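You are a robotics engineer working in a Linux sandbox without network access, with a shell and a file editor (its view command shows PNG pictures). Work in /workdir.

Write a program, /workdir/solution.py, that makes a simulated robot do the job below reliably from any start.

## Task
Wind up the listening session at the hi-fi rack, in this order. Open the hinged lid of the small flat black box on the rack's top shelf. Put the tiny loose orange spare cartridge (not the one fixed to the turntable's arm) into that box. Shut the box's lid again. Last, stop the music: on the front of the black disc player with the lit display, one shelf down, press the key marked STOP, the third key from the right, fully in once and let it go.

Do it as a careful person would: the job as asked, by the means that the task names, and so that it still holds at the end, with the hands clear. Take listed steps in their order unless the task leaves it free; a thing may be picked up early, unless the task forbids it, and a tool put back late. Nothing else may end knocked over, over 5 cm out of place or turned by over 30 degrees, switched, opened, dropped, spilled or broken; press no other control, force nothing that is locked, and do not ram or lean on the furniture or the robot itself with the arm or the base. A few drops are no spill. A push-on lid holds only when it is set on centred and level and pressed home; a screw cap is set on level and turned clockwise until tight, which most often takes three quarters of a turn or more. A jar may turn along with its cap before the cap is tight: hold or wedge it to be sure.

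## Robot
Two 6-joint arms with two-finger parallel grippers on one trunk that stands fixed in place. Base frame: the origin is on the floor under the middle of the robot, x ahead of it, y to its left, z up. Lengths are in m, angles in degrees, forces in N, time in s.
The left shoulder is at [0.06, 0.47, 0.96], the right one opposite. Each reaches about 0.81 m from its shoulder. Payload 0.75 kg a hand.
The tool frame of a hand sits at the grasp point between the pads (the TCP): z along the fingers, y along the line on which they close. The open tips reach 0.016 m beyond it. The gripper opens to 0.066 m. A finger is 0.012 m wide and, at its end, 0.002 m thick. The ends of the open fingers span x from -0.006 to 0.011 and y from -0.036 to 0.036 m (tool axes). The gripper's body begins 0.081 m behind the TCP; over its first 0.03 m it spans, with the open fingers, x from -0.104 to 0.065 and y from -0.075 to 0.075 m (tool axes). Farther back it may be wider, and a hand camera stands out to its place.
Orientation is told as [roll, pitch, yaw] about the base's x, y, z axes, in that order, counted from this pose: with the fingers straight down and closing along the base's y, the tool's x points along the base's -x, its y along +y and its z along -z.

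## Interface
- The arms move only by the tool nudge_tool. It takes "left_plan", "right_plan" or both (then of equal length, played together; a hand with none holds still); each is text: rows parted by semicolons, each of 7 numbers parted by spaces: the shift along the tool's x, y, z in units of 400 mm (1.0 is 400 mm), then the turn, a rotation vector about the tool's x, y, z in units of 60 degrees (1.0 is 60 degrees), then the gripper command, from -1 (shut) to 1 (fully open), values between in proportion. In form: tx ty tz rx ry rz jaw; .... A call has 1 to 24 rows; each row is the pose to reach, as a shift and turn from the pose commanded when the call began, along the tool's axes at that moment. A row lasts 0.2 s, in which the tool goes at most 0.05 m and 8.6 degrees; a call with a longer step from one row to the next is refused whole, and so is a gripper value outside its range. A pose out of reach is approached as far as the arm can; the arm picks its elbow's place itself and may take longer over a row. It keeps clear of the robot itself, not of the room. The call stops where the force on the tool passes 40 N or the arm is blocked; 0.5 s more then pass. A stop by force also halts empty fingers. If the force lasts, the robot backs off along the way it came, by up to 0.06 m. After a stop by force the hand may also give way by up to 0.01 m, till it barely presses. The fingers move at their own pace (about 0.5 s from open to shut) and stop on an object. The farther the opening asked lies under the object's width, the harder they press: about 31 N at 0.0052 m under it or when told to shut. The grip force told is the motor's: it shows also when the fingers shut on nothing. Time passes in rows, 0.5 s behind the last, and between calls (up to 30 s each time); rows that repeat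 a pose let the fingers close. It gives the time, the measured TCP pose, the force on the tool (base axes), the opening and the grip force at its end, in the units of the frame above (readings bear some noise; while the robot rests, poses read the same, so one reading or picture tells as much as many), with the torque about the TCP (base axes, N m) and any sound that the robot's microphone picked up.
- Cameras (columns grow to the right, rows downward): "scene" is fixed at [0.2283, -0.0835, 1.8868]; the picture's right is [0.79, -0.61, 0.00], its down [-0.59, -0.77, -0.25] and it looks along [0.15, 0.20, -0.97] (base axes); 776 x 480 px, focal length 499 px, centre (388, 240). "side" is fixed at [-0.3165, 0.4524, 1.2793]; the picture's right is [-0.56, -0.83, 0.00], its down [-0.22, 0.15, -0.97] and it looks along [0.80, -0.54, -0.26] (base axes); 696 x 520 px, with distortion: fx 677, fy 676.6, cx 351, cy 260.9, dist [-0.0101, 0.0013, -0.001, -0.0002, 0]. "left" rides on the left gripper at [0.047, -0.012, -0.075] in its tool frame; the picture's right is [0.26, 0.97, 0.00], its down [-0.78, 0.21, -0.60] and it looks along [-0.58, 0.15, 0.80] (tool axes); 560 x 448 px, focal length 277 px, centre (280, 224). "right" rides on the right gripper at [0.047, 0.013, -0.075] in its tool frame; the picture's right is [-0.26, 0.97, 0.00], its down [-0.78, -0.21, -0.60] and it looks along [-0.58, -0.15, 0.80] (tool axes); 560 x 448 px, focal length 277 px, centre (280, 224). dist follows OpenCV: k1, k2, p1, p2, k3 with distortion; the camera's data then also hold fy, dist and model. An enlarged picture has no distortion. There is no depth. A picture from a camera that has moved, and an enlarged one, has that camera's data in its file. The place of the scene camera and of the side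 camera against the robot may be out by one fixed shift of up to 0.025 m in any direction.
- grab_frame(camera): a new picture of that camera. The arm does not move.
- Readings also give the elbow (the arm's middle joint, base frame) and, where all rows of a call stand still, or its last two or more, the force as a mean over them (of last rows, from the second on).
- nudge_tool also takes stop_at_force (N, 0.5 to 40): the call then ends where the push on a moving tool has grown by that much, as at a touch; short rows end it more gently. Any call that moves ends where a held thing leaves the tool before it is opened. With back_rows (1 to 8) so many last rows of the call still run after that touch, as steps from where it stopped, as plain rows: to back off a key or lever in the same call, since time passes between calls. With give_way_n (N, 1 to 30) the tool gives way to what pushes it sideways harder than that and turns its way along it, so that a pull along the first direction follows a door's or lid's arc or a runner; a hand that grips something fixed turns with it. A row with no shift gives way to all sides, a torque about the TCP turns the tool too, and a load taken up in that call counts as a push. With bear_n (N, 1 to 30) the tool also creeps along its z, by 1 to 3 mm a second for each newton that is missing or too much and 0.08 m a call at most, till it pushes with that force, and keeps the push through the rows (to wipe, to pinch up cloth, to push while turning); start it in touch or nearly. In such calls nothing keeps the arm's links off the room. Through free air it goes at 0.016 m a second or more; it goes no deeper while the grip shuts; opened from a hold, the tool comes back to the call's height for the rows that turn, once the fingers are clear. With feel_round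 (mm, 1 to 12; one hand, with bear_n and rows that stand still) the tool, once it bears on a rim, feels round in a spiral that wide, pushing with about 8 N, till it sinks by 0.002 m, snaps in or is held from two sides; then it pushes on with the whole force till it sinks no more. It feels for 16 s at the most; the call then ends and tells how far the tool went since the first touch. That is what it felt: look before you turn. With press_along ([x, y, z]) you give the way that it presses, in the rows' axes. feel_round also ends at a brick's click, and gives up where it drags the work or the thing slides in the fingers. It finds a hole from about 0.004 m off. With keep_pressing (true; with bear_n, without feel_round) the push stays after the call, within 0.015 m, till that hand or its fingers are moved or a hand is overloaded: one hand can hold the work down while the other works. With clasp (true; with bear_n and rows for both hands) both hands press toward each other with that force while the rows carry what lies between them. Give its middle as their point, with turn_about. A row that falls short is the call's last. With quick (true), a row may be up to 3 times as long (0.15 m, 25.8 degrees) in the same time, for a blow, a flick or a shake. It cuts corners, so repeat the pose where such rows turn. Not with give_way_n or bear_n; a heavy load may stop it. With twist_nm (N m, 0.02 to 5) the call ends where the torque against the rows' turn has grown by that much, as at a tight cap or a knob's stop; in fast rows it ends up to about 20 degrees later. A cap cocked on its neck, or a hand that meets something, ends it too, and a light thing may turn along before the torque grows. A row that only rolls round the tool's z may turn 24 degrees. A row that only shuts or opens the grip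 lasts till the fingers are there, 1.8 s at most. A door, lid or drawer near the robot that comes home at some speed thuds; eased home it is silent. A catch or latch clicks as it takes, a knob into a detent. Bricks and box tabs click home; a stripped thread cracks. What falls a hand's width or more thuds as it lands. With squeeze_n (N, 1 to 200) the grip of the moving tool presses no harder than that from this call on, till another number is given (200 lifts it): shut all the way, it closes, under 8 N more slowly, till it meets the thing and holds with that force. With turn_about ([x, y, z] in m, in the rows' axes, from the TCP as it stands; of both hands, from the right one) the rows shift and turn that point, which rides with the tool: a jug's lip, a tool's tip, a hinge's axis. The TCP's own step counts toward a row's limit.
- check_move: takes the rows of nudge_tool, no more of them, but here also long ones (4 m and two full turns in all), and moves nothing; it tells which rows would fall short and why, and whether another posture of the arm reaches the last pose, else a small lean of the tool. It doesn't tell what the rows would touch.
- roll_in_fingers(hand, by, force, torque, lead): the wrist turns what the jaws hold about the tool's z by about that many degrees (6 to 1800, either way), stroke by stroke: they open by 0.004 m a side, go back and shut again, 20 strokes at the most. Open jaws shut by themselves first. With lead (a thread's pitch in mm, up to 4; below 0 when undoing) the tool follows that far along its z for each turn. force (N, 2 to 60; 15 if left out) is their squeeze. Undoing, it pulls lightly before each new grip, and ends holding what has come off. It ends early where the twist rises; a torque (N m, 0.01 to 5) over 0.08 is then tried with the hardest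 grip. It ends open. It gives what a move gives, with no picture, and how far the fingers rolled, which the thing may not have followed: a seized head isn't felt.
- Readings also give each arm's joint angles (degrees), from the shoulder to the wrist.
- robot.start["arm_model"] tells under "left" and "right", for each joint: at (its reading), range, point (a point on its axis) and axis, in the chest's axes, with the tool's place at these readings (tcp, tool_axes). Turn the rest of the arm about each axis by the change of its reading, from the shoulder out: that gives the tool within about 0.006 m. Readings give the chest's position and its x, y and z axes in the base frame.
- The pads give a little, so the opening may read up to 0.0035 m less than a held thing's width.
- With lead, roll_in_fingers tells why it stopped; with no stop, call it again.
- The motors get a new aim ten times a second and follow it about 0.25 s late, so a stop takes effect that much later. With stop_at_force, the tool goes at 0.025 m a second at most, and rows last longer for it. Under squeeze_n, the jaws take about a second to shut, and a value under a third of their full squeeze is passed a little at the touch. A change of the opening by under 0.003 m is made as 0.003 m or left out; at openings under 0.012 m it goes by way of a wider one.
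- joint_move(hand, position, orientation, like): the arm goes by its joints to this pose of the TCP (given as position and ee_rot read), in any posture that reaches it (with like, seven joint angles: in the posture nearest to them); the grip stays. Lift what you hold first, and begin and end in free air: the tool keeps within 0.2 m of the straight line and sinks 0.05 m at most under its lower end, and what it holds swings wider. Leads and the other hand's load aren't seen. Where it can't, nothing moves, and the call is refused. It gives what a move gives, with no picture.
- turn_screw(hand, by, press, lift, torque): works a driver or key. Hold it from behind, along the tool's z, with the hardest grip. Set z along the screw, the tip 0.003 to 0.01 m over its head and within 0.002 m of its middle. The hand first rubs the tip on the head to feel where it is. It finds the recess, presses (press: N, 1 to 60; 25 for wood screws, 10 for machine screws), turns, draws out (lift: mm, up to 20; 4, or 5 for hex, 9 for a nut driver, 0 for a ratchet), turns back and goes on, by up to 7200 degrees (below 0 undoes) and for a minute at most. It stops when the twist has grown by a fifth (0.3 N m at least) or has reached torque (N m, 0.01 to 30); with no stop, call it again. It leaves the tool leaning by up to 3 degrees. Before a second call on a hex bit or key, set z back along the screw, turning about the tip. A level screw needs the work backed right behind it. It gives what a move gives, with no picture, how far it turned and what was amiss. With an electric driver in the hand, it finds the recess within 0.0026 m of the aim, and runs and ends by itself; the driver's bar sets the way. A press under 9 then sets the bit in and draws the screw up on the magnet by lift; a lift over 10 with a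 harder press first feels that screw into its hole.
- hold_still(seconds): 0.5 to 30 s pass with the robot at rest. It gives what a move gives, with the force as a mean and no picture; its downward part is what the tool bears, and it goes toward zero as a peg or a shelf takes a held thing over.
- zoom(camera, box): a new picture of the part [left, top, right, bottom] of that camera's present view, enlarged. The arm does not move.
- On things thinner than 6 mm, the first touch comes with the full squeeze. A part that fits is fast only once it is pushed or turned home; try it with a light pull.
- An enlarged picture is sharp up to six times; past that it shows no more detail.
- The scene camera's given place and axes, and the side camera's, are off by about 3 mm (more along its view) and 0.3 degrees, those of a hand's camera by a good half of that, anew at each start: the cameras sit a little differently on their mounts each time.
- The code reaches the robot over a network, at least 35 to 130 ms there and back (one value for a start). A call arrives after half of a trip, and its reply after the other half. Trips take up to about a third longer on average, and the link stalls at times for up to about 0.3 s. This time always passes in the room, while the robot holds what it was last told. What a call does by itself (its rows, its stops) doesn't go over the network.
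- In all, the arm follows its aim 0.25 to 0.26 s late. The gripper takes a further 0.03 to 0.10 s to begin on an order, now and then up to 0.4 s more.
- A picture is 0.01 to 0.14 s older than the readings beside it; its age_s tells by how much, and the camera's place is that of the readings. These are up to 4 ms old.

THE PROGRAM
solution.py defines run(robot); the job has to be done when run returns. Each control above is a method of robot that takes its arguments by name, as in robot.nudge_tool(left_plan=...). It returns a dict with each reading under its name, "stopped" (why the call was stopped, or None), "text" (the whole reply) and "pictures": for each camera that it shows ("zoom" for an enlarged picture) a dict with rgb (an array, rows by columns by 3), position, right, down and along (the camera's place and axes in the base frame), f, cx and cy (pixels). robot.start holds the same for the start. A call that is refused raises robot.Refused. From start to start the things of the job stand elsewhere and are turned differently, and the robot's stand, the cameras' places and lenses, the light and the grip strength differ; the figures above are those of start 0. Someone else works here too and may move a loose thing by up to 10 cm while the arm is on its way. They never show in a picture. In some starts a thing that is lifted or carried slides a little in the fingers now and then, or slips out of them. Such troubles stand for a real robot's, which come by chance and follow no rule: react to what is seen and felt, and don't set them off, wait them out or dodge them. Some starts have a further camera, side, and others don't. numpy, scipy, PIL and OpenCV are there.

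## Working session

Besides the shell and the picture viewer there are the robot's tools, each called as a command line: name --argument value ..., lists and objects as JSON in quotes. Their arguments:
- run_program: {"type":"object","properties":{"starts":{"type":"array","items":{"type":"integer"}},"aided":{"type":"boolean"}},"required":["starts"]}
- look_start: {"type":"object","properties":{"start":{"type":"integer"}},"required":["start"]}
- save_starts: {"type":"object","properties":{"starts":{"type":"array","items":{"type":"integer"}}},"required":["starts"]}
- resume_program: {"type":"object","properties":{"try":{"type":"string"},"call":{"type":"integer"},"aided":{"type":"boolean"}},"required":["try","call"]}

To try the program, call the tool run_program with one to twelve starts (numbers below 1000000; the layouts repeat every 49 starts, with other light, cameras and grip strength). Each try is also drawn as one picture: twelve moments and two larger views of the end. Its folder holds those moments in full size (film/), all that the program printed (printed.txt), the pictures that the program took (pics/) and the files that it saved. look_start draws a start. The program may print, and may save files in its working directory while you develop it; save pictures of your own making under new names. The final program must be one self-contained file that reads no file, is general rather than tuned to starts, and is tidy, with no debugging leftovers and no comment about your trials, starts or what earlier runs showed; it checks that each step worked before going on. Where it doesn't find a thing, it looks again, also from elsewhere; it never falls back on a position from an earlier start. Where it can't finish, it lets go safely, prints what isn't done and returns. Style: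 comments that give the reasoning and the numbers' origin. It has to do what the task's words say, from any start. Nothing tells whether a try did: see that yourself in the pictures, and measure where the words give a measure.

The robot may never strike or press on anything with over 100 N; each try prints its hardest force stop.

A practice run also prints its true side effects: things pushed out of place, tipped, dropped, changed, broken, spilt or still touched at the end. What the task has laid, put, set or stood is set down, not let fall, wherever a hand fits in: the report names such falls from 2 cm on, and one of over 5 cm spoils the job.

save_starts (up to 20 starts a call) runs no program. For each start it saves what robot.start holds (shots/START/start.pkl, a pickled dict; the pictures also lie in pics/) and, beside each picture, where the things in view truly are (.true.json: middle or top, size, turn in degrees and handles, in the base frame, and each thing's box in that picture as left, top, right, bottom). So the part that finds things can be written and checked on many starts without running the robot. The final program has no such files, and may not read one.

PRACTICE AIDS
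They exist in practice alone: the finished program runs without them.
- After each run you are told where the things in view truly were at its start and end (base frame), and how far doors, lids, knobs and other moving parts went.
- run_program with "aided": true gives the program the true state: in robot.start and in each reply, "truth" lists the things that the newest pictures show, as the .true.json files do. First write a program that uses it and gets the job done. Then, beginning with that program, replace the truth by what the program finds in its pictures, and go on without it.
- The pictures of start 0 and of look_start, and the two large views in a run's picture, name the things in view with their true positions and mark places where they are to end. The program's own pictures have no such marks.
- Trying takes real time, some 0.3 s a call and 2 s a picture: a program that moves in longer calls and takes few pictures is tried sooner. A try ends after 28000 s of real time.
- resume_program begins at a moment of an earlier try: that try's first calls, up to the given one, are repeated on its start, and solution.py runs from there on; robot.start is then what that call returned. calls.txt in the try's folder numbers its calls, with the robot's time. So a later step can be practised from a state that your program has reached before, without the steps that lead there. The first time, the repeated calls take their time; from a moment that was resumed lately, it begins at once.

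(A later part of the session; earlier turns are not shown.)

```bash
cd /workdir; cat src/h_job.py
```

```text
# ---------------------------------------------------------------- the job

TIPS = np.array([0.002, 0, TIP_Z])        # between the fingertips, in the tool's frame
TIPS_LOW = np.array([0.008, 0, TIP_Z])    # their edge that comes down first on a slant

# Places of the fingertips with heading, dip and roll. They show the rack from all the ways that
# the hands will work from, and keep 5 cm from it, as its place is known only to 3 cm at first.
SURVEY = {
    "left": [(-0.08, 0.05, 0.28, 0, 75, 0), (-0.10, -0.10, 0.20, -30, 70, 0), (-0.10, 0.02, 0.13, -20, 42, 0),
             (-0.06, 0.12, 0.20, -20, 70, 0), (-0.05, 0.12, 0.15, -45, 50, 0), (0.04, 0.14, 0.13, -95, 50, 0),
             (0.05, 0.18, 0.09, -90, 10, -90)],
    "right": [(-0.08, -0.45, 0.28, 0, 75, 0), (-0.09, -0.30, 0.23, 30, 65, 0), (-0.10, -0.38, 0.14, -15, 55, 0),
              (-0.09, -0.25, 0.08, 25, 38, 0), (-0.09, -0.36, 0.09, 0, 40, -50), (-0.09, -0.36, 0.07, 0, 40, 0)]}

# These keep over the turntable, wherever it stands.
HIGH_LOOKS = [(-0.08, 0.05, 0.28, 0, 75, 0), (-0.10, -0.10, 0.26, -30, 70, 0), (-0.06, 0.14, 0.24, -20, 70, 0),
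              (-0.14, 0.02, 0.24, -20, 55, 0), (-0.02, 0.16, 0.25, -60, 65, 0)]

# The low looks see under the plinth, the high ones behind the box and over the shelf's ends.
CARTRIDGE_LOOKS = {
    "left": [(-0.09, -0.20, 0.12, -30, 50), (-0.10, -0.04, 0.10, -10, 45), (-0.10, -0.10, 0.20, -30, 70),
             (-0.08, 0.05, 0.22, -10, 72)],
    "right": [(-0.10, -0.40, 0.10, 0, 45), (-0.09, -0.25, 0.10, 25, 45), (-0.09, -0.30, 0.23, 30, 65),
              (-0.08, -0.45, 0.22, 0, 72)]}

LANE_X, LANE_Y = (0.0, 0.05), 0.074    # here the box's corners pass the plinth, and it can't tip off the shelf
CRACK_Z, CRACK_GAP = 0.017, 0.017      # of the fingertips on the front wall; the upper one then lifts the lip by 9 mm
GRIP_Z = 0.0075      # of the fingertips on the cartridge: their lowest corner then just clears the shelf
CARRY = 0.010        # it is carried only this much higher, so that it comes to no harm if it slips
STRIP_X = -0.021     # the strip of shelf before the plinth, 12 mm from its edge where it is narrowest
STAND_OFF = 0.018    # from the keys, while the hand gets there


def tips_at(place, heading, dip, roll=0, point=TIPS):
    return with_point_at(place, aim(heading, dip, roll), point)


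def on_lid(place, z, heading, roll=0):
    return tips_at([place[0], place[1], z], heading, 65, roll, TIPS_LOW)


def edgewise(x, y, z, dip, gap=0.0):
    """The hand on edge and pointing at the plinth's side, with its lower fingertip at this place."""
    return tips_at([x, y, z], -90, dip, -90, TIPS + gap / 2 * Y)


def at_wall(x, y):
    """The box with its hinge toward the plinth."""
    return Pose(yawed(-90), [x, y, 0])


def box_solids(box, lid):
    """The box as cuboids to keep clear of: one if it is shut, else its walls and its lid."""
    x, y = BOX_LONG / 2, BOX_WIDE / 2
    if lid == 0:
        return [(box, (-x, -y, 0), (x, y, LID_Z))]
    return [(box, (-x, -y, 0), (x, WALL - y, RIM_Z)), (box, (-x, y - WALL, 0), (x, y, RIM_Z)),
            (box, (-x, -y, 0), (WALL - x, y, RIM_Z)), (box, (x - WALL, -y, 0), (x, y, RIM_Z)),
            (box @ lid_frame(lid), (-LID_LONG, -y, 0), (0, y, LID_Z - RIM_Z))]


class Job:
    def __init__(self, robot):
        self.robot = robot
        self.left, self.right = Arm(robot, "left"), Arm(robot, "right")
        self.left.other, self.right.other = self.right, self.left
        self.box = self.box_home = self.cartridge = None
        self.lid = 0
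        self.heard_when_open = 0    # the count of sounds by then; a later click is the lid's catch
        self.key_pressed = False

    def attempt(self, step):
        """Each step begins by looking, so after trouble it can be begun anew, with the arms free to stretch."""
        try:
            step()
        except (Failed, self.robot.Refused):
            self.withdraw()
            self.left.bend = self.right.bend = np.radians(12)
            step()

    def withdraw(self):
        """Let go, which is safe as the cartridge is carried low, and take the hands away if there is a free way."""
        for arm in (self.left, self.right):
            with suppress(Failed, self.robot.Refused):
                arm.ease()
                if arm.jaw == 0 and arm.gap > 0.010:
                    self.let_go(arm)
                arm.park()

    def give_up(self):
        """Leave the box shut and where it stood, if that can be done."""
        self.withdraw()
        if self.box_home and (self.lid or self.box.apart(self.box_home)[1] > 25):
            with suppress(Failed, self.robot.Refused):
                self.shut_lid()
            self.withdraw()

    # ------------------------------------------------------------ looking round

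    def look_round(self):
        self.left.origin = self.right.origin = self.seek_rack()
        if self.survey(self.left, SURVEY["left"], 0.04) < 0.5:    # well-seen edges give 1.1 or more
            raise Failed("the turntable's edges aren't seen")
        self.right.origin = self.left.origin
        self.survey(self.right, SURVEY["right"], 0.02)

    def seek_rack(self):
        """The rack's rough place: from the scene camera, else by its edges, from high over it."""
        origin = find_rack(View(self.robot.grab_frame(camera="scene")["pictures"]["scene"]))
        if origin is not None:
            return origin
        self.left.origin = self.right.origin = np.array([*np.mean(RACK_RANGE, 1), SHELF_Z])
        for _ in range(4):
            before = self.left.origin
            self.survey(self.left, HIGH_LOOKS, 0.16)
            if np.linalg.norm(self.left.origin - before) < 0.012:    # twice the same, from different places
                return self.left.origin
        raise Failed("the rack isn't seen")

    def survey(self, arm, places, reach):
        if len(list(self.tour(arm, places))) < 2:
            raise Failed(f"the {arm.side} camera doesn't get to the rack")
        votes = calibrate(arm, reach)
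        arm.park()
        return votes

    def tour(self, arm, places, room=FREE_AIR):
        """Pictures from those of these places that the arm gets to."""
        for x, y, z, *angles in places:
            q = arm.posture(tips_at([x, y, z], *angles))
            if q is not None and arm.clearance(q) > room:
                arm.go(q, jaw=OPEN)
                yield arm.look()

    # ------------------------------------------------------------ moving the box

    @property
    def lane(self):
        """The ends of the box's lane in x. They come nearer where the far one would be out of reach (base x 0.59)."""
        return np.array(LANE_X) - np.clip(self.left.origin[0] + LANE_X[1] - 0.59, 0, 0.025)

    def note_box(self, box, lid=0):
        self.box, self.lid = box, lid
        self.left.obstacles = self.right.obstacles = box_solids(box, lid)

    def seek_box(self):
        """Find the shut box anywhere beside the turntable."""
        for view in self.tour(self.left, [(-0.04, 0.10, 0.18, -25, 68), (0.04, 0.13, 0.18, -40, 68),
                                          (-0.12, 0.06, 0.18, -20, 68), (0.04, 0.16, 0.15, -80, 68)], 0.015):
            found = find_box(view, Pose(np.eye(3), [(self.left.pose @ TIPS)[0] + 0.08, 0.05, 0]), 0.17)
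            if found:
                return self.note_box(*found)
        raise Failed("the box isn't seen")

    def hover_over_box(self, heading):
        """Bring the fingertips just over the lid, and make sure that the box is still there."""
        arm = self.left
        for _ in range(5):
            arm.go(on_lid(self.box.p - 0.015 * yawed(heading)[:, 0], LID_Z + 0.025, heading), jaw=0.058)
            expected, found = self.box, find_box(arm.look(), self.box, 0.07)
            if found is None:
                self.seek_box()
                continue
            self.note_box(*found)
            if self.box.apart(expected)[0] < 0.02:
                return
        raise Failed("the box isn't seen under the hand")

    def bring_box(self, goal, near, straight):
        """Drag the shut box with two fingertips on its lid till it is this near (m, degrees) to a pose.

        The tips are too close together to twist it on the spot against the shelf's friction,
        but while it slides it turns with them, by some 80 %. So it is turned on a zigzag.
        """
        for _ in range(12):
            heading = -66 - np.clip(wrap(goal.yaw - self.box.yaw), -50, 50) / 2
            self.hover_over_box(heading)
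            box, rest = self.box, wrap(goal.yaw - self.box.yaw)
            self.box_home = self.box_home or box
            if abs(rest) < straight and box.apart(goal)[0] < near:
                return True
            angle, way = np.clip(1.25 * rest, -52, 52) if abs(rest) >= straight / 2 else 0, []
            if abs(angle) > 12:
                first, passes = int(box.p[0] < self.lane.mean()), int(np.ceil(abs(angle) / 17.5))
                way = [(np.array([box.p[0], LANE_Y, 0]), 0)]
                way += [(np.array([self.lane[(first + i) % 2], LANE_Y, 0]), angle * (i + 1) / passes)
                        for i in range(passes)]
            if abs(rest) < 36:    # the box trails the tips by some 4 mm
                step = goal.p - (way[-1][0] if way else box.p)
                way.append((goal.p + 0.004 * step / max(np.linalg.norm(step), 0.004), angle))
            self.stroke(heading, way)
        return False

    def stroke(self, heading, way):
        """Press on the middle of the lid, and go through these places and turns."""
        arm, box = self.left, self.box
        self.feel_lid(heading)
        sunk = LID_Z - 0.009    # the arm gives 1 to 2 N a millimetre
        place, turned = way[-1]
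        roll = -2.5 * np.sign(turned)    # the soft wrist would otherwise roll off the finger that has to push
        arm.slide([on_lid(box.p, sunk, heading)] + [on_lid(p, sunk, heading + a, roll) for p, a in way],
                  step=0.008, angle=4)
        arm.ease()
        arm.slide([arm.pose.shifted(0.025 * Z)])
        self.note_box(Pose(yawed(box.yaw + 0.8 * turned), place))

    def feel_lid(self, heading):
        """Come down till the fingertips no longer follow. That gives the rack's height better than the pictures do."""
        arm, height = self.left, np.inf
        arm.slide([on_lid(self.box.p, LID_Z + 0.008, heading)], step=0.008)
        for z in LID_Z - np.arange(0.004, 0.02, 0.004):
            arm.slide([on_lid(self.box.p, z, heading)], step=0.008)
            before, height = height, (arm.pose @ TIPS_LOW)[2]
            if before - height < 0.002:
                arm.origin = arm.origin + np.clip(before - LID_Z, -0.005, 0.005) * Z
                return

    # ------------------------------------------------------------ the lid

    def open_lid(self):
        """The box is too wide to grip and too light to stay put under a pull on its lid. So it is turned
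        with its hinge to the plinth, which holds it while two fingertips spread the lid from the body."""
        if self.box is None:
            self.seek_box()
        # A stiff catch needs more push (N, as read) for the friction to hold. The pitch works from -2 to -6 degrees.
        for push, dip in ((26, -4), (29, -4), (32, -3), (32, -5.5), (32, -2), (33, -4), (33, -7)):
            self.bring_lid_down()
            if not self.bring_box(at_wall(self.lane[1], 0.066), 0.012, 8):
                raise Failed("the box doesn't follow the fingers")
            wall = self.crack_lid(push, dip)
            if abs(wall - BOX_LONG) < 0.012 and any(self.get_under_lid(wall, rise) for rise in (0.0055, 0.009)):
                self.left.origin = self.left.origin + (wall - BOX_LONG) * Y    # touch is surer than the pictures
                self.raise_lid()
            if self.look_into_box():
                self.heard_when_open = len(self.left.sounds)
                return
        raise Failed("the lid doesn't open")

    def crack_lid(self, push, dip):
        """Push the box to the plinth with the lower fingertip, which sticks to the wall by friction, and
        lift the lid's lip out of its catch with the upper one. Gives the y at which the wall was felt."""
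        arm, x, front = self.left, self.box.p[0], (self.box @ (-BOX_LONG / 2 * X))[1]
        arm.go(edgewise(x, front + 0.034, CRACK_Z, dip), jaw=0)    # pointing up keeps the upper tip off the wall
        arm.slide([edgewise(x, front + 0.012, CRACK_Z, dip)], step=0.008)
        arm.true_up()
        drift = 0
        for y in BOX_LONG - np.arange(0.010, 0.045, 0.004):    # the outstretched arm gives only 0.6 N a millimetre
            if arm.slide([edgewise(x - drift, y, CRACK_Z, dip)], step=0.005):
                y += 0.005    # the force passed the robot's limit
                break
            tip = arm.pose @ TIPS
            if arm.force[1] > push or np.linalg.norm(arm.force) > 36 or tip[1] < BOX_LONG - 0.012:
                break
            drift += 0.6 * (tip[0] - x)    # the wrist swerves, which would use up the friction
        wall = (arm.pose @ TIPS)[1]
        for gap in (0.023, 0.028, 0.033):    # the further the jaws are sent, the harder they spread
            arm.slide([edgewise(x - drift, y, CRACK_Z, dip, CRACK_GAP)], step=0.004, jaw=gap)
            if arm.gap > 0.0205:    # 7 mm to the lip, 4 mm till the catch lets go, and the rest for slip
                break
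        arm.slide([edgewise(x, BOX_LONG + 0.018, CRACK_Z, dip, CRACK_GAP)], step=0.008)
        return wall

    def get_under_lid(self, wall, rise):
        """Touch the wall again, catch the freed lid by its lip, and dip the hand while it rises by this much.

        The upper tip can only go in if the lid has come up; else it pushes the lower one 8 mm off the wall, not 3.
        """
        arm, x = self.left, self.box.p[0]
        arm.slide([edgewise(x, wall + 0.015, CRACK_Z, -2)], step=0.004, jaw=0)
        arm.slide([edgewise(x, wall - 0.010, CRACK_Z, -2)], step=0.005)
        arm.slide([edgewise(x, wall - 0.010, CRACK_Z + 0.001, 0, CRACK_GAP)], step=0.004, jaw=CRACK_GAP)
        arm.slide([edgewise(x, wall - 0.005, CRACK_Z + rise, 25, CRACK_GAP)], step=0.004, angle=4)
        if (arm.pose @ (TIPS + CRACK_GAP / 2 * Y))[1] < wall + 0.0055:
            return True
        arm.slide([edgewise(x, wall + 0.03, CRACK_Z, 15, CRACK_GAP)], step=0.006, jaw=0.012)
        return False

    def raise_lid(self):
        """With the upper fingertip under it, swing the lid up and lay it flat against the plinth.

        The last push is under the plinth's top edge, so that a gap for a finger stays between lid and cover.
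        """
        arm, x, gap = self.left, self.box.p[0], 0.045
        arm.slide([edgewise(x, BOX_LONG, 0.017, 35, 0.030)], step=0.004, angle=4, jaw=0.030)
        arm.slide([edgewise(x, BOX_LONG + 0.002, 0.017, 35, gap)], step=0.004, jaw=gap)
        over_wall = [edgewise(x, BOX_LONG + 0.007, z, 35, gap) for z in (0.019, RIM_Z + 0.011)]
< truncated lines 290-493 >
...       arm.slide(way[2:], step=0.006)
        arm.set_jaw(0)
        if arm.gap > 0.010:    # it is 16 mm wide, and the pads give 3.5 mm
            return True
        arm.set_jaw(0.05)
        arm.slide(way[-2::-1], step=0.008)
        self.cartridge = find_cartridge(arm.look())
        return False

    def carry(self, arm, poses):
        """Carry and set down. The robot ends a move by itself if the thing slips out."""
        stopped = arm.slide(poses[:-1], step=0.012)
        if not stopped and arm.gap > 0.010:
            arm.true_up()
            arm.slide(poses[-1:], step=0.006)
        self.let_go(arm)

    def let_go(self, arm):
        arm.set_jaw(max(arm.gap + 0.014, 0.03))
        arm.ease()
        arm.slide([over(arm.pose)], step=0.008)

    # ------------------------------------------------------------ the key

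    def press_stop(self):
        if self.key_pressed:
            return
        arm, heard = self.right, len(self.right.sounds)
        self.left.park()
        way = self.plan_to_key()
        for _ in range(4):
            if way[nearest(way, arm.pose)].apart(arm.pose)[0] > 0.02:    # else it waits there after a try
                arm.go(way[0], jaw=0)
                arm.true_up()
            try:
                if self.thread(way):
                    return self.press_key(way[-1])
            finally:
                self.key_pressed = arm.clicked(heard)
                self.back_out(way)
        raise Failed("the hand doesn't get under the shelf")

    def thread(self, way):
        """Follow the way in; tells whether the hand got there. The robot keeps clear of its own table but not
        of the shelf, so each piece is shifted toward the table by as much of 3 mm as the robot allows."""
        arm = self.right
        for first in range(nearest(way, arm.pose), len(way) - 1, 3):
            paths = (arm.path_through([pose.shifted(shift * X) for pose in way[first:-1][:3]], 0.008, 4)
                     for shift in np.arange(-0.003, 0.0065, 0.001))
            path = next(filter(arm.permits, paths), None)
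            if path is None or arm.follow(path):
                return False
        return not arm.slide(way[-1:], step=0.008)

    def back_out(self, way):
        """In a tight slot the hand may jam on its way up, so it then rests under the shelf, touching nothing."""
        arm = self.right
        back = way[nearest(way, arm.pose)::-1]
        path = arm.track(back, arm.goal + arm.offset, 0.008, 4, spare=0.2)
        if path is None:
            return
        room = arm.clearance(path, 0)
        roomy = np.argmax(room > 0.009)
        tight = np.flatnonzero(room[roomy:] < 0.008)
        if len(tight):
            arm.follow(path[:roomy + tight[0]])
            arm.rest = arm.goal
        elif not arm.follow(path):
            arm.park()

    def press_key(self, stand_off):
        """Push the key fully in and let it go. Without a click it wasn't pressed, so a new try is no second press."""
        arm, heard, R, misses = self.right, len(self.right.sounds), stand_off.R, [0, 0.004, -0.004]
        for _ in range(8):
            key = self.seek_key(stand_off) + (misses[0] + 0.0025 * flatness(R)) * Z    # it creeps down as it pushes
            self.line_up(key, R)
            in_line = self.push_key(key, R)
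            self.free_tip(key, R)
            arm.slide([arm.pose_at(arm.goal + arm.offset).shifted(-0.005 * X), stand_off], step=0.008, angle=4)
            if arm.clicked(heard):
                return
            if in_line:    # yet no click, so the fingertips aren't where they seem
                misses.append(misses.pop(0))
        raise Failed("the STOP key doesn't click")

    def line_up(self, key, R):
        """Make short runs at the key, in which the joints lag as they will in the push, till one ends in line.

        With a flat hand they begin higher, as a level run would not take the shoulder out of its friction.
        """
        arm, end = self.right, before_key(key, 0.008, R)
        for _ in range(8):
            arm.slide([before_key(key + 0.009 * flatness(R) * Z, 0.019, R), end], step=0.004)
            if np.linalg.norm((arm.pose.p - end.p)[1:]) < 0.0015:
                return
            arm.true_up()

    def push_key(self, key, R):
        """Push in short level steps; tells whether the tip kept in line, else the push is broken off.

        From the key's edge, 6 mm off its middle, the tip would slip off before the key is fully in.
        """
        arm, heard = self.right, len(self.right.sounds)
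        for depth in np.arange(-0.005, 0.024, 0.003):    # the arm gives 0.5 to 1.5 N a millimetre, the key takes 3 N
            pose = before_key(key, -depth, R)
            if arm.slide([pose], step=0.004) or arm.force[0] < -30:
                break
            if arm.clicked(heard):    # that is halfway in; the upward part counters the creep
                arm.slide([pose.shifted([0.006, 0, 0.004 * flatness(R)])], step=0.004)
                break
            if not -0.004 < (arm.pose.p - pose.p)[2] < 0.003:
                return False
        return True

    def free_tip(self, key, R):
        """A steep fingertip can catch in the key's face, and a hard pull would shake the player.

        Swinging the hand about the tip lays the finger's root on the panel, which eases the tip out.
        """
        arm, home, side = self.right, (self.right.pose @ TIPS)[0], np.sign(R[0, 1])
        for R in (R, aim(35 * side, 55, 90 * side), aim(45 * side, 55, 90 * side)):
            out = before_key(key, key[0] - home + 0.006, R)
            if arm.reaches([out]):
                arm.slide([out], step=0.004, angle=4)
            if (arm.pose @ TIPS)[0] < home - 0.004:    # twice the key's travel
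                return

    def plan_to_key(self):
        """The roomiest way found from free air to just before the key. The hand points square at it if it can."""
        arm, slants, plans = self.right, [], []
        for angles in product((0, 20), range(25, 62, 3), (-90, 90)):
            q = arm.posture(before_key(STOP_KEY, 0.01, aim(*angles)))
            if q is not None and arm.track([before_key(STOP_KEY, -0.03, aim(*angles))], q) is not None:
                skew = 1e-4 * (5 * angles[0] + angles[1])
                slants.append((min(arm.clearance(q, fingers=False), 0.022) - skew, angles))
        for (_, angles), y in product(sorted(slants, reverse=True)[:4], (STOP_KEY[1], -0.30, SHELF_MIDDLE)):
            way = way_under_shelf(arm, 0.002, y, *angles)
            q = arm.posture(way[0])
            path = None if q is None else arm.track(way, q)
            if path is not None:
                plans.append((np.sort(arm.clearance(path, 0))[:8].mean(), way, (y, *angles)))
                if plans[-1][0] > 0.014:
                    break
        room, way, choice = max(plans, key=lambda plan: plan[0], default=(-1, None, None))
        if room < -0.005:    # the hand's model is that much too large at its rounded corners
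            raise Failed("the STOP key is out of reach")
        return way if room > 0.005 else way_under_shelf(arm, 0.001, *choice)

    def seek_key(self, stand_off):
        for aside, down in ((0.022, 0.010), (0.032, 0.006), (0.014, 0.014)):    # so that it shows past the fingers
            self.right.slide([stand_off.shifted(-aside * stand_off.R[:, 0] - down * Z)], step=0.008)
            key = find_stop_key(self.right.look())
            if key is not None:
                return key
        raise Failed("the STOP key isn't seen")


def nearest(poses, pose):
    return int(np.argmin([other.apart(pose)[0] for other in poses]))


def flatness(R):
    """From 0 for a hand that points down to 1 for one that points square at the player."""
    return R[0, 2] ** 2


def before_key(key, distance, R):
    """The hand on edge with axes R, and the upper of its shut fingertips, which leads, this far before a key."""
    return with_point_at(key - distance * X, R, TIPS + 0.001 * np.sign(R[0, 1]) * Y)


def way_under_shelf(arm, pitch, y, heading, dip, roll):
    """Poses that take the hand from free air through the slot between the robot's table and the top shelf to the key.

    The slot can be narrower than the rails are long, so they go through one end at a time. This is the
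    roomiest way on a grid of this pitch for the rails' x and z and the hand's dip, in the plane at this y.
    """
    goal = before_key(STOP_KEY, STAND_OFF, aim(heading, dip, roll))
    rails, dips, pad = np.array([0, 0, -0.095]), np.arange(dip - 9, 116, 1500 * pitch), round(0.14 / pitch)
    xs = np.arange(max(TABLE_FRONT - arm.origin[0] + 0.02, -0.26) - 0.14, 0.12, pitch)
    zs = np.arange(-0.34, 0.34, pitch)
    plane = np.stack(np.meshgrid(xs, [y], zs, indexing="ij"), -1)[:, 0]
    distance, room = np.float32(room_distance(plane + arm.origin, arm.origin)), []
    for angle in dips:
        outline = np.zeros((2 * pad + 1, 2 * pad + 1), np.uint8)
        for part in HAND_PARTS + [SHUT_FINGERS, WRIST_CORNERS]:
            side_view = ((part - rails) @ aim(heading, angle, roll).T)[:, [2, 0]]
            cv2.polylines(outline, [cv2.convexHull(np.int32(np.round(side_view / pitch + pad)))], True, 1)
        room.append(cv2.erode(distance, outline)[pad:-pad, pad:-pad])
    xs, zs, cost = xs[pad:-pad], zs[pad:-pad], (np.clip(room, -0.007, 0.03) + 0.008) ** -3
    nodes = np.arange(cost.size, dtype=np.int32).reshape(cost.shape)
    a, b = (np.concatenate([np.delete(nodes, end, axis).ravel() for axis in range(3)]) for end in (0, -1))
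    graph = coo_matrix((cost.flat[a] + cost.flat[b], (a, b)), shape=(cost.size, cost.size))
    goal_at_y = goal.shifted((y - STOP_KEY[1]) * Y)
    x, y, z = goal_at_y @ rails
    end = nodes[np.abs(dips - dip).argmin(), np.abs(xs - x).argmin(), np.abs(zs - z).argmin()]
    total, before = dijkstra(graph, directed=False, indices=end, return_predecessors=True)
    path = [min(nodes[:, :, -1].ravel(), key=total.__getitem__)]
    while path[-1] != end:
        path.append(before[path[-1]])
    i, j, k = np.unravel_index(np.pad(path, 3, "edge"), cost.shape)
    steps = [np.convolve(values, np.ones(7) / 7, "valid")[::4] for values in (dips[i], xs[j], zs[k])]
    way = [with_point_at([x, y, z], aim(heading, angle, roll), rails) for angle, x, z in zip(*steps)]
    return way + [goal_at_y, goal]


def over(grip):
    """Where the hand comes from and goes to: back along the fingers and a little up."""
    return grip.shifted(0.018 * Z - 0.025 * grip.R[:, 2])


def way_to_grip(cartridge, heading, dip):
    """Poses from a close look at the cartridge down to a grip on it. Under the plinth, the way is level."""
    x, y, _ = cartridge.p
    level = max(x + 0.012, 0) if y < 0 else 0
    front = [x - level, y - level * np.tan(np.radians(heading)), GRIP_Z]
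    before = tips_at(front, heading, dip)
    look = over(tips_at(front, heading, max(dip, 36)))    # any flatter, the camera is too low to tell the distance
    return [look, before.toward(over(before), 0.5), before, tips_at([x, y, GRIP_Z], heading, dip)]


def lifted(cartridge):
    """Where the fingertips go first with it: a little up, and out from under the plinth if it lies there."""
    x, y, _ = cartridge.p
    return min(x, -0.018) if y < 0.02 else x, y, GRIP_Z + CARRY


def passable(arm, q, poses, gap, room=0.004):
    """Postures from q through these poses, if nothing but the shelf under the fingers comes near; else None."""
    path = arm.track(poses, q)
    if path is None or arm.clearance(path, gap, ["shelf"]).min() < room:
        return None
    return path if arm.clearance(path, fingers=False).min() > 0.007 else None


def grips(arm, cartridge, dips=(20, 27, 36, 45, 52), room=0.004):
    """Ways to take the cartridge, best first: heading, dip and the posture on it.

    Steeper than some 50 degrees the back of the hand meets the cover. The closing fingers
    turn the cartridge straight, so they need not be quite square to it.
    """
    square = (cartridge.yaw + 45) % 90 - 45
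    options = [(abs(miss) + 0.7 * abs(dip - 45) + 0.1 * abs(side + miss), side + miss, dip)
               for side in (square - 90, square, square + 90) for miss in range(-24, 25, 8)
               for dip in dips if abs(side + miss) < 55]
    for _, heading, dip in sorted(options):
        way = way_to_grip(cartridge, heading, dip)[::-1]
        q = arm.posture(way[0])
        if q is not None and passable(arm, q, way, 0.05, room) is not None:
            yield heading, dip, q


def plan_pull(arm, cartridge):
    """A flat grip, and poses that draw the cartridge out from under the plinth; or None.

    The tapering fingers get some 20 mm under it. Aimed further, they just come to rest against its edge.
    """
    out = [[STRIP_X, cartridge.p[1], z] for z in (GRIP_Z + 0.001, GRIP_Z - 0.001)]
    for room in (0.004, 0.001, -0.002, -0.005, -0.008):
        for heading, dip, q in grips(arm, cartridge, (12, 20, 27, 36), room):
            poses = [tips_at(place, heading, dip) for place in out]
            if passable(arm, q, poses, 0.03, room) is not None:
                return heading, dip, poses
    return None


def find_way(arm, q, angles, stations, dead_ends):
    """Poses through stations (a place of the fingertips, and its choice of heading and dip), or None.

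    The hand turns as little as it can. A station without a choice keeps the angles.
    """
    if not stations:
        return []
    place, choices = stations[0]
    for choice in sorted([angles] if choices is None else choices, key=lambda c: np.hypot(*np.subtract(c, angles))):
        pose = tips_at(place, *choice)
        if (len(stations), choice) in dead_ends or arm.posture(pose, q) is None:
            continue
        path = passable(arm, q, [pose], 0.03)
        if path is not None:
            rest = find_way(arm, path[-1], choice, stations[1:], dead_ends)
            if rest is not None:
                return [pose] + rest
            dead_ends.add((len(stations), choice))
    return None


def holds_cartridge(view, box):
    """Whether something orange lies between the box's walls, under its rim."""
    places = [box.inv() @ view.on_plane(blob.mean(0), WALL + CARTRIDGE[2] / 2) for blob in orange_blobs(view)]
    return any(abs(x) < BOX_LONG / 2 - WALL and abs(y) < BOX_WIDE / 2 - WALL for x, y, _ in places)


def run(robot):
    job = Job(robot)
    steps = [("look round", job.look_round), ("open the lid", job.open_lid),
             ("put the cartridge into the box", job.stow_cartridge),
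             ("shut the lid and put the box back", job.shut_lid), ("press STOP", job.press_stop)]
    for i, (_, step) in enumerate(steps):
        try:
            job.attempt(step)
        except (Failed, robot.Refused) as trouble:
            job.give_up()
            print(f"Stopped, as {trouble}. Not done: {'; '.join(name for name, _ in steps[i:])}.")
            return
    print("Done.")
```

```bash
cd /workdir; cat src/b_room.py src/c_arm.py
```

```text
# ---------------------------------------------------------------- the hand and the room
# Sizes are the things' given dimensions, or else measured in camera pictures. The rack's frame has its
# origin on the top shelf under the turntable's front left corner, x toward the wall and y to the left.

SHELF_Z = 0.886            # the top shelf over the floor
SHELF_LEFT = 0.105         # its left edge
SHELF_RIGHT = -0.586
SHELF_MIDDLE = -0.24       # where its front edge is hollowed out most
COVER_Z = 0.158            # top of the turntable's clear cover
TABLE_FRONT = 0.178        # base x of the front edge of the table that the robot stands on
OPEN = 0.066               # the gripper's full opening
TIP_Z = 0.016              # fingertips beyond the TCP


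def shelf_front(y):
    """x of the shelves' hollow front edge."""
    return np.interp(np.abs(y - SHELF_MIDDLE), [0, 0.10, 0.20, 0.25, 0.30, 0.35],
                     [-0.033, -0.038, -0.057, -0.077, -0.102, -0.102])


def cuboid_points(low, high, pitch=0.015):
    grid = np.meshgrid(*[np.linspace(a, b, int(np.ceil((b - a) / pitch)) + 1)
                         for a, b in zip(low, high)], indexing="ij")
    points = np.stack(grid, -1).reshape(-1, 3)
    return points[(np.isclose(points, low) | np.isclose(points, high)).any(1)]


def finger_points(side, gap):
    """Outline of a finger: 13 x 2 mm at its tip, tapering out to 57 x 27 mm at its root."""
    return np.array([[x, side * (gap / 2 + y), TIP_Z - back]
                     for back in np.linspace(0, 0.066, 7)
                     for x in (-0.005 - 0.47 * back, 0.008 + 0.2 * back)
                     for y in (0, 0.002 + 0.38 * back)])


SHUT_FINGERS = np.vstack([finger_points(side, 0) for side in (-1, 1)])
HAND_PARTS = [
    cuboid_points((-0.021, -0.075, -0.111), (0.021, 0.075, -0.078)),    # finger rails
    cuboid_points((-0.036, -0.027, -0.078), (0.021, 0.027, -0.050), 0.03),    # roots of the shut fingers
    cuboid_points((-0.110, -0.022, -0.148), (-0.033, 0.022, -0.092)),   # bracket on the back
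    cuboid_points((0.035, -0.026, -0.092), (0.065, 0.026, -0.061)),     # hand camera
    cuboid_points((-0.033, -0.033, -0.225), (0.033, 0.033, -0.111), 0.02)]    # motor and wrist
HAND_BODY = np.vstack(HAND_PARTS)
# The wrist is a square block that the hand turns on. At worst its corners stand out this far.
WRIST_CORNERS = cuboid_points((-0.041, -0.041, -0.18), (0.041, 0.041, -0.111), 0.1)


def cuboid_distance(points, low, high):
    outside = np.maximum(np.subtract(low, points), np.subtract(points, high))
    return np.linalg.norm(np.maximum(outside, 0), axis=-1) + np.minimum(outside.max(-1), 0)


def room_distance(points, origin, ignore=()):
    """Distance of points (base frame) from the fixed things, with the rack's origin at this place."""
    local = points - origin
    x, y, z = np.moveaxis(local, -1, 0)
    plan = np.maximum(shelf_front(y) - x, np.maximum(y - SHELF_LEFT, SHELF_RIGHT - y))
    level = np.minimum(np.abs(z + 0.013) - 0.013, z + 0.225)    # top shelf; all from the next one down
    parts = {
        "shelf": np.hypot(np.maximum(plan, 0), np.maximum(level, 0)) + np.minimum(np.maximum(plan, level), 0),
        "pillars": np.hypot(np.hypot(x + 0.055, np.abs(y - SHELF_MIDDLE) - 0.30), np.maximum(z + 0.04, 0)) - 0.036,
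        "turntable's feet": cuboid_distance(local, (0.032, -0.448, 0), (0.37, -0.032, 0.033)),
        "plinth": cuboid_distance(local, (0, -0.48, 0.033), (0.40, 0, 0.080)),
        "cover": cuboid_distance(local, (0.0105, -0.4725, 0.080), (0.40, -0.0075, COVER_Z)),
        "player": cuboid_distance(local, (0.020, -0.46, -0.23), (0.36, -0.02, -0.118)),
        "fir cones on it": cuboid_distance(local, (0.04, -0.46, -0.118), (0.36, -0.02, -0.06)),
        "left speaker": cuboid_distance(local, (-0.12, 0.58, -1), (0.4, 1.1, 0.25)),
        "right speaker": cuboid_distance(local, (-0.07, -1.3, -1), (0.4, -0.86, 0.11)),
        "robot's table": cuboid_distance(points, (-1, -0.6, 0.772), (TABLE_FRONT, 0.6, 0.836))}
    return np.min([d for name, d in parts.items() if name not in ignore], axis=0)


# ---------------------------------------------------------------- moving an arm

# A joint comes to rest short of its aim by its sag and by its friction, the latter against the
# way it last moved (degrees, from commands against readings). Aiming that much further cancels it.
SAG = np.radians([0, -2.7, -0.7, 0, 0, 0])    # for each metre that the wrist is out from the shoulder
FRICTION = np.radians([0.13, 0.83, 0.43, 0.2, 0.27, 0.16])
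FREE_AIR = 0.025    # clearance on the way from one place to another
WELL_BENT = np.radians(36)    # with the elbow any straighter, the joints' friction can read as 40 N
FELL_SHORT = "out of reach"    # in the reply, if the robot left out rows to keep clear of itself


class Arm:
    """One arm. Its poses are in the rack's frame, with the joint offsets that its camera found."""

    def __init__(self, robot, side):
        self.robot, self.side = robot, side
        self.kin = Kinematics(robot.start, side)
        self.offset = np.zeros(6)
        self.origin = np.zeros(3)    # of the rack, in the base frame, as this arm sees it
        self.views, self.sounds = [], []
        self.jaw = OPEN
        self.other = None
        self.bend = np.radians(25)   # least bend of the elbow; any straighter, the force reads some 30 N off
        self.obstacles = []          # loose things to keep clear of: (pose, low corner, high corner)
        self.random = np.random.default_rng(0)
        self.way = np.zeros(6)       # in which each joint last moved, from -1 to 1
        self.trim = np.zeros(6)      # what is left of the lag near the present posture
        self.take(robot.start)
        # Beside the shoulder, higher than all the furniture, out of the scene camera's way.
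        self.command(Pose(aim(0, 80), [0.25, 0.48 if side == "left" else -0.48, 1.2]))
        self.rest = self.goal

    def command(self, pose):
        """Rows count from the commanded pose, which no reading tells. This move sets it outright."""
        angles = Rotation.from_matrix(pose.R @ FINGERS_DOWN).as_euler("xyz", degrees=True)
        self.take(self.robot.joint_move(hand=self.side, position=pose.p.tolist(), orientation=angles.tolist(),
                                        like=list(self.reply[self.side + "_joint angles"])))
        self.commanded, self.goal = pose, self.joints

    def take(self, reply):
        self.reply = reply
        self.sounds += [line for line in reply.get("text", "").splitlines() if line.startswith("heard")]
        R = Rotation.from_euler("xyz", reply[self.side + "_ee_rot"], degrees=True).as_matrix()
        self.read = Pose(R @ FINGERS_DOWN, reply[self.side + "_position"])
        rough = np.radians(reply[self.side + "_joint angles"])[self.kin.used]
        fine = self.kin.solve(self.read, rough)    # the pose is told more finely than the angles
        self.joints = rough if fine is None or np.abs(fine - rough).max() > 0.02 else fine
        self.gap, self.force = reply[self.side + "_finger_gap"], np.array(reply[self.side + "_ft_force"])

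    def clicked(self, since):
        return any("click" in sound for sound in self.sounds[since:])

    @property
    def q(self):
        return self.joints + self.offset

    @property
    def pose(self):
        return self.pose_at(self.q)

    def pose_at(self, q):
        return self.kin.pose(q).shifted(-self.origin)

    def look(self):
        self.views.append(View(self.robot.grab_frame(camera=self.side)["pictures"][self.side], self))
        return self.views[-1]

    def clearance(self, q, gap=OPEN, ignore=(), fingers=True):
        """Least distance of the arm from the room and from the other arm, for postures (..., 6)."""
        R, p, places, _ = self.kin.chain(q)
        hand = np.vstack([HAND_BODY] + [finger_points(side, gap) for side in (-1, 1) if fingers])
        points = np.concatenate([hand @ np.swapaxes(R, -1, -2) + p[..., None, :], link_points(places)], -2)
        radius = np.r_[np.zeros(len(hand)), np.full(points.shape[-2] - len(hand), 0.04)]
        distance = room_distance(points, self.origin, ignore)
        for pose, low, high in [] if "loose" in ignore else self.obstacles:
            distance = np.minimum(distance, cuboid_distance(pose.inv() @ (points - self.origin), low, high))
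        if self.other:
            R, p, places, _ = self.other.kin.chain(self.other.q)
            spine = np.vstack([link_points(places), np.linspace(places[4], p, 5)])
            near = np.linalg.norm(points[..., ::5, None, :] - spine, axis=-1).min(-1) - 0.11
            distance[..., ::5] = np.minimum(distance[..., ::5], near)
        return (distance - radius).min(-1)

    def allowed(self, q, spare=1.0):
        """Inside the joints' ranges, the elbow bent, and away from the straight wrist, where it flips."""
        read = q - self.offset
        inside = ((read > self.kin.low + 0.06 * spare) & (read < self.kin.high - 0.06 * spare)).all(-1)
        return inside & (read[..., 2] > self.bend * spare) & (read[..., 4] > np.radians(13) * spare)

    def posture(self, pose, near=None):
        """Allowed joint angles for a pose, or None."""
        pose = pose.shifted(self.origin)
        wrist = pose @ (-0.2 * Z) - self.kin.point[1]
        if np.linalg.norm(wrist) > 0.606:    # upper arm plus forearm
            return None
        base = np.arctan2(wrist[1], wrist[0]) * self.kin.axis[0, 2]
        seeds = [self.q if near is None else near] + [[base, 0.2, 1.5, a, 1.0, -a] for a in (0, 1.5, -1.5)]
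        for seed in seeds:
            q = self.kin.solve(pose, np.array(seed))
            if q is not None:
                if q[4] < 0:    # the wrist's other solution
                    q = q * [1, 1, 1, 1, -1, 1] + [0, 0, 0, np.pi, 0, np.pi]
                q = (q + np.pi) % (2 * np.pi) - np.pi
                if self.allowed(q):
                    return q
        return None

    def track(self, poses, q, step=0.02, angle=6.0, spare=1.0):
        """Postures along straight lines from posture q through these poses, or None."""
        last, path = self.pose_at(q), []
        for pose in poses:
            length, swing = last.apart(pose)
            count = int(max(length / step, swing / angle)) + 1
            for i in range(1, count + 1):
                before, q = q, self.kin.solve(last.toward(pose, i / count).shifted(self.origin), q)
                if q is None or not self.allowed(q, spare) or np.abs(q - before).max() > 0.5:
                    return None
                path.append(q)
            last = pose

    def reaches(self, poses):
        return self.track(poses, self.goal + self.offset, spare=0.5) is not None

    def path_through(self, poses, step, angle):
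        """Postures from the present goal through these poses. This may use up margins that the plans keep."""
        path = self.track(poses, self.goal + self.offset, step, angle, spare=0.4)
        if path is None:
            raise Failed(f"the {self.side} arm can't follow its path")
        return path

    def slide(self, poses, step=0.02, angle=6.0, jaw=None):
        """Move in straight lines through these poses."""
        return self.follow(self.path_through(poses, step, angle), jaw)

    def permits(self, path):
        """Whether the robot would go through all of these postures, and not hold back to keep clear of itself."""
        goal, way = self.goal, self.way
        rows = self.rows_for(path)
        self.goal, self.way = goal, way
        return "fall short" not in self.robot.check_move(**self.plan(rows[:24]))["text"]

    def route(self, goal):
        """Postures through free air to the goal: direct, or by way of one or two random ones."""
        start = self.goal + self.offset
        ends = np.minimum(self.clearance(np.array([start, goal])) - 0.003, FREE_AIR)

        def free(path):    # close to either end, as much room as there is at that end is enough
            need = np.min([room + 0.03 * np.abs(path - end).max(1) for room, end in zip(ends, (start, goal))], 0)
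            inner = np.abs(path - start).max(1) > 0.15
            return self.allowed(path[inner]).all() and (self.clearance(path) >= np.minimum(need, FREE_AIR)).all()

        if free(joint_line(start, goal)):
            return joint_line(start, goal)
        trees = [[(start, [start])], [(goal, [goal])]]
        for attempt in range(1500):
            middle = start + (goal - start) * self.random.random()
            via = middle + self.random.normal(0, 0.15 + attempt / 1500, 6) - [0, 0.15, 0, 0, 0, 0]
            if not self.allowed(via) or self.clearance(via) < FREE_AIR:
                continue
            joined = []
            for tree in trees:
                node, way = min(tree, key=lambda item: np.abs(item[0] - via).sum())
                if free(joint_line(node, via)):
                    tree.append((via, way + [via]))
                    joined.append(way + [via])
            if len(joined) == 2:
                way = joined[0] + joined[1][-2::-1]
                return np.vstack([joint_line(a, b) for a, b in zip(way, way[1:])])
        raise Failed(f"no free way for the {self.side} arm")

    def go(self, goal, jaw=None):
        """Move through free air to a posture or a pose."""
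        if isinstance(goal, Pose):
            goal = self.posture(goal)
        if goal is None:
            raise Failed(f"a pose is out of the {self.side} arm's reach")
        self.trim = np.zeros(6)
        for _ in range(2):
            if not self.follow(self.route(goal), jaw):
                return
        raise Failed(f"the {self.side} arm is blocked")

    def true_up(self):
        """In free air: let the moves that follow make up for what the joints are now off their goal."""
        self.trim = self.trim + np.clip(self.goal - self.joints, -0.01, 0.01)

    def ease(self):
        """Start the next move from where the hand is, not from where it was pushing toward."""
        self.goal = self.joints

    def park(self):
        self.go(self.rest + self.offset)

    def sag(self, q):
        places = self.kin.chain(q)[2]
        return SAG * np.linalg.norm((places[4] - places[1])[:2])

    def follow(self, path, jaw=None):
        """Move through these postures. Returns why the robot stopped, if it did.

        With the elbow or the wrist nearly straight, the joints' friction alone can read as 40 N
        and stop the arm. It then goes on from where it is.
        """
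        if jaw is not None:
            self.jaw = jaw
        for _ in range(3):
            stopped = self.send(self.rows_for(path))
            straight = self.joints[2] < WELL_BENT or self.joints[4] < np.radians(20)
            if not (stopped and "force" in stopped and straight):
                break
            path = path[np.abs(path - self.q).max(1).argmin():]
        return stopped

    def rows_for(self, path):
        """The poses to command, so that the lagging joints come through these postures."""
        rows, before = [], self.commanded
        for q in path - self.offset:
            change, self.goal = q - self.goal, q
            self.way = self.way + (np.sign(change) - self.way) * np.clip(np.abs(change) / np.radians(0.08), 0, 1)
            pose = self.kin.pose(q + self.sag(q) + FRICTION * self.way + self.trim)
            length, swing = before.apart(pose)
            count = int(max(length / 0.045, swing / 8.0)) + 1    # a row's limits, with a margin
            rows += [before.toward(pose, i / count) for i in range(1, count + 1)]
            before = pose
        return rows + rows[-1:]

    def plan(self, rows):
        back = self.commanded.inv()
        numbers = [[*(back @ pose.p) / 0.4, *np.degrees(turn_vector(back.R @ pose.R)) / 60,
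                    2 * self.jaw / OPEN - 1] for pose in rows]
        return {self.side + "_plan": "; ".join(" ".join(f"{value:.5f}" for value in row) for row in numbers)}

    def send(self, rows):
        for first in range(0, len(rows), 24):
            part = rows[first:first + 24]
            self.take(self.robot.nudge_tool(**self.plan(part)))
            self.commanded = part[-1]
            stopped = self.reply["stopped"] or (FELL_SHORT if FELL_SHORT in self.reply["text"] else None)
            if stopped:    # the commanded pose is now unknown; it can be a centimetre from the read one
                here = self.kin.pose(self.joints + self.sag(self.joints))
                try:
                    self.command(here)
                except self.robot.Refused:    # that is a little too near the robot's table
                    self.command(here.shifted(0.005 * X))
                return stopped
        return None

    def set_jaw(self, gap):
        self.jaw = gap
        self.send([self.commanded] * 3)


def joint_line(a, b):
    return np.linspace(a, b, int(np.abs(b - a).max() / 0.07) + 2)[1:]


def link_points(places):
    """Points along the upper arm and the forearm, from the places of the joints."""
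    share = np.linspace(0, 1, 9)[:, None]
    shoulder, elbow, wrist = (places[..., None, i, :] for i in (1, 2, 4))
    return np.concatenate([shoulder + (elbow - shoulder) * share[4:], elbow + (wrist - elbow) * share[1:]], -2)
```

```bash
cd /workdir; cat th.sh; ./th.sh 089_start39 | head -120
```

```text
#!/bin/bash
# th.sh RUN : the way through the slot
grep -E 'CAL right|thread|refused|back_out|FAILED|PUSHED|SHIFT' /workdir/runs/$1/trace.txt | sed -E 's/\| box.*lid -?0.0//; s/(left|right) joints allow.*//; s/\| c [-0-9 ]*y[-0-9]* t[0-9]+//; s/stopped in row [0-9]+ \(right hand\)://; s/stops so far.*//; s/the right (.*) leant on something, up to/LEAN \1/; s/:[0-9]+ +r / /; s/  +/ /g; s/ g0//' | awk '/refused/{r++;next} {split($0,w," "); z=w[7]+0; if($1!="thread"||z<-120||/STOP|LEAN/) print (r?"r"r:"  "),$0; r=0}' | cut -c1-140
   CAL right 6 [ 0.14 -0.08 -0.08 -0.91 -1.44 0.97] [ 5. -3.5 -1.5] 0.24862749928604766
   thread n4 t109 tip -116 -234 -122 h4 d84 f -4 -10 2 
   thread n4 t110 tip -121 -233 -128 h63 d89 f -2 -7 4 
   thread n4 t112 tip -130 -233 -135 h176 d84 f -5 -11 4 
   thread n4 t113 tip -138 -235 -140 h178 d79 f -4 -8 4 
   thread n4 t114 tip -140 -235 -140 h-179 d74 f -5 -10 4 
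   thread n4 t116 tip -131 -234 -142 h179 d74 f -5 -10 4 
   thread n4 t117 tip -115 -235 -146 h178 d78 f -5 -10 4 
   thread n4 t119 tip -100 -234 -148 h176 d82 f -4 -3 4 
r6 thread n5 t121 tip -86 -229 -144 h155 d86 f -2 0 25 
r4 thread n4 t123 tip -80 -227 -138 h67 d88 f -1 -3 -1 STOP the force on the tool passed its limit 
   back_out n16 t125 tip -83 -228 -140 h105 d88 f -4 -7 0 STOP out of reach 
r7 thread n6 t128 tip -85 -228 -144 h158 d86 f -2 1 25 
r4 thread n4 t130 tip -80 -226 -139 h74 d87 f -1 -3 3 STOP out of reach 
   back_out n16 t132 tip -81 -227 -140 h105 d88 f -1 -6 0 STOP out of reach 
r8 thread n6 t134 tip -82 -225 -142 h115 d88 f -3 -1 33 
r4 thread n4 t136 tip -79 -225 -137 h55 d87 f 0 -1 0 STOP the force on the tool passed its limit 
   back_out n16 t138 tip -84 -225 -140 h97 d88 f -1 -2 0 STOP out of reach 
r7 thread n6 t141 tip -84 -228 -144 h149 d86 f -2 1 23 
r4 thread n4 t143 tip -76 -223 -138 h56 d86 f -1 -2 0 STOP the force on the tool passed its limit 
   back_out n16 t145 tip -78 -223 -138 h70 d87 f 0 -1 -1 STOP out of reach 
   FAILED the hand doesn't get under the shelf press_stop:1390
   FAILED the right arm is blocked press_stop:1382
```

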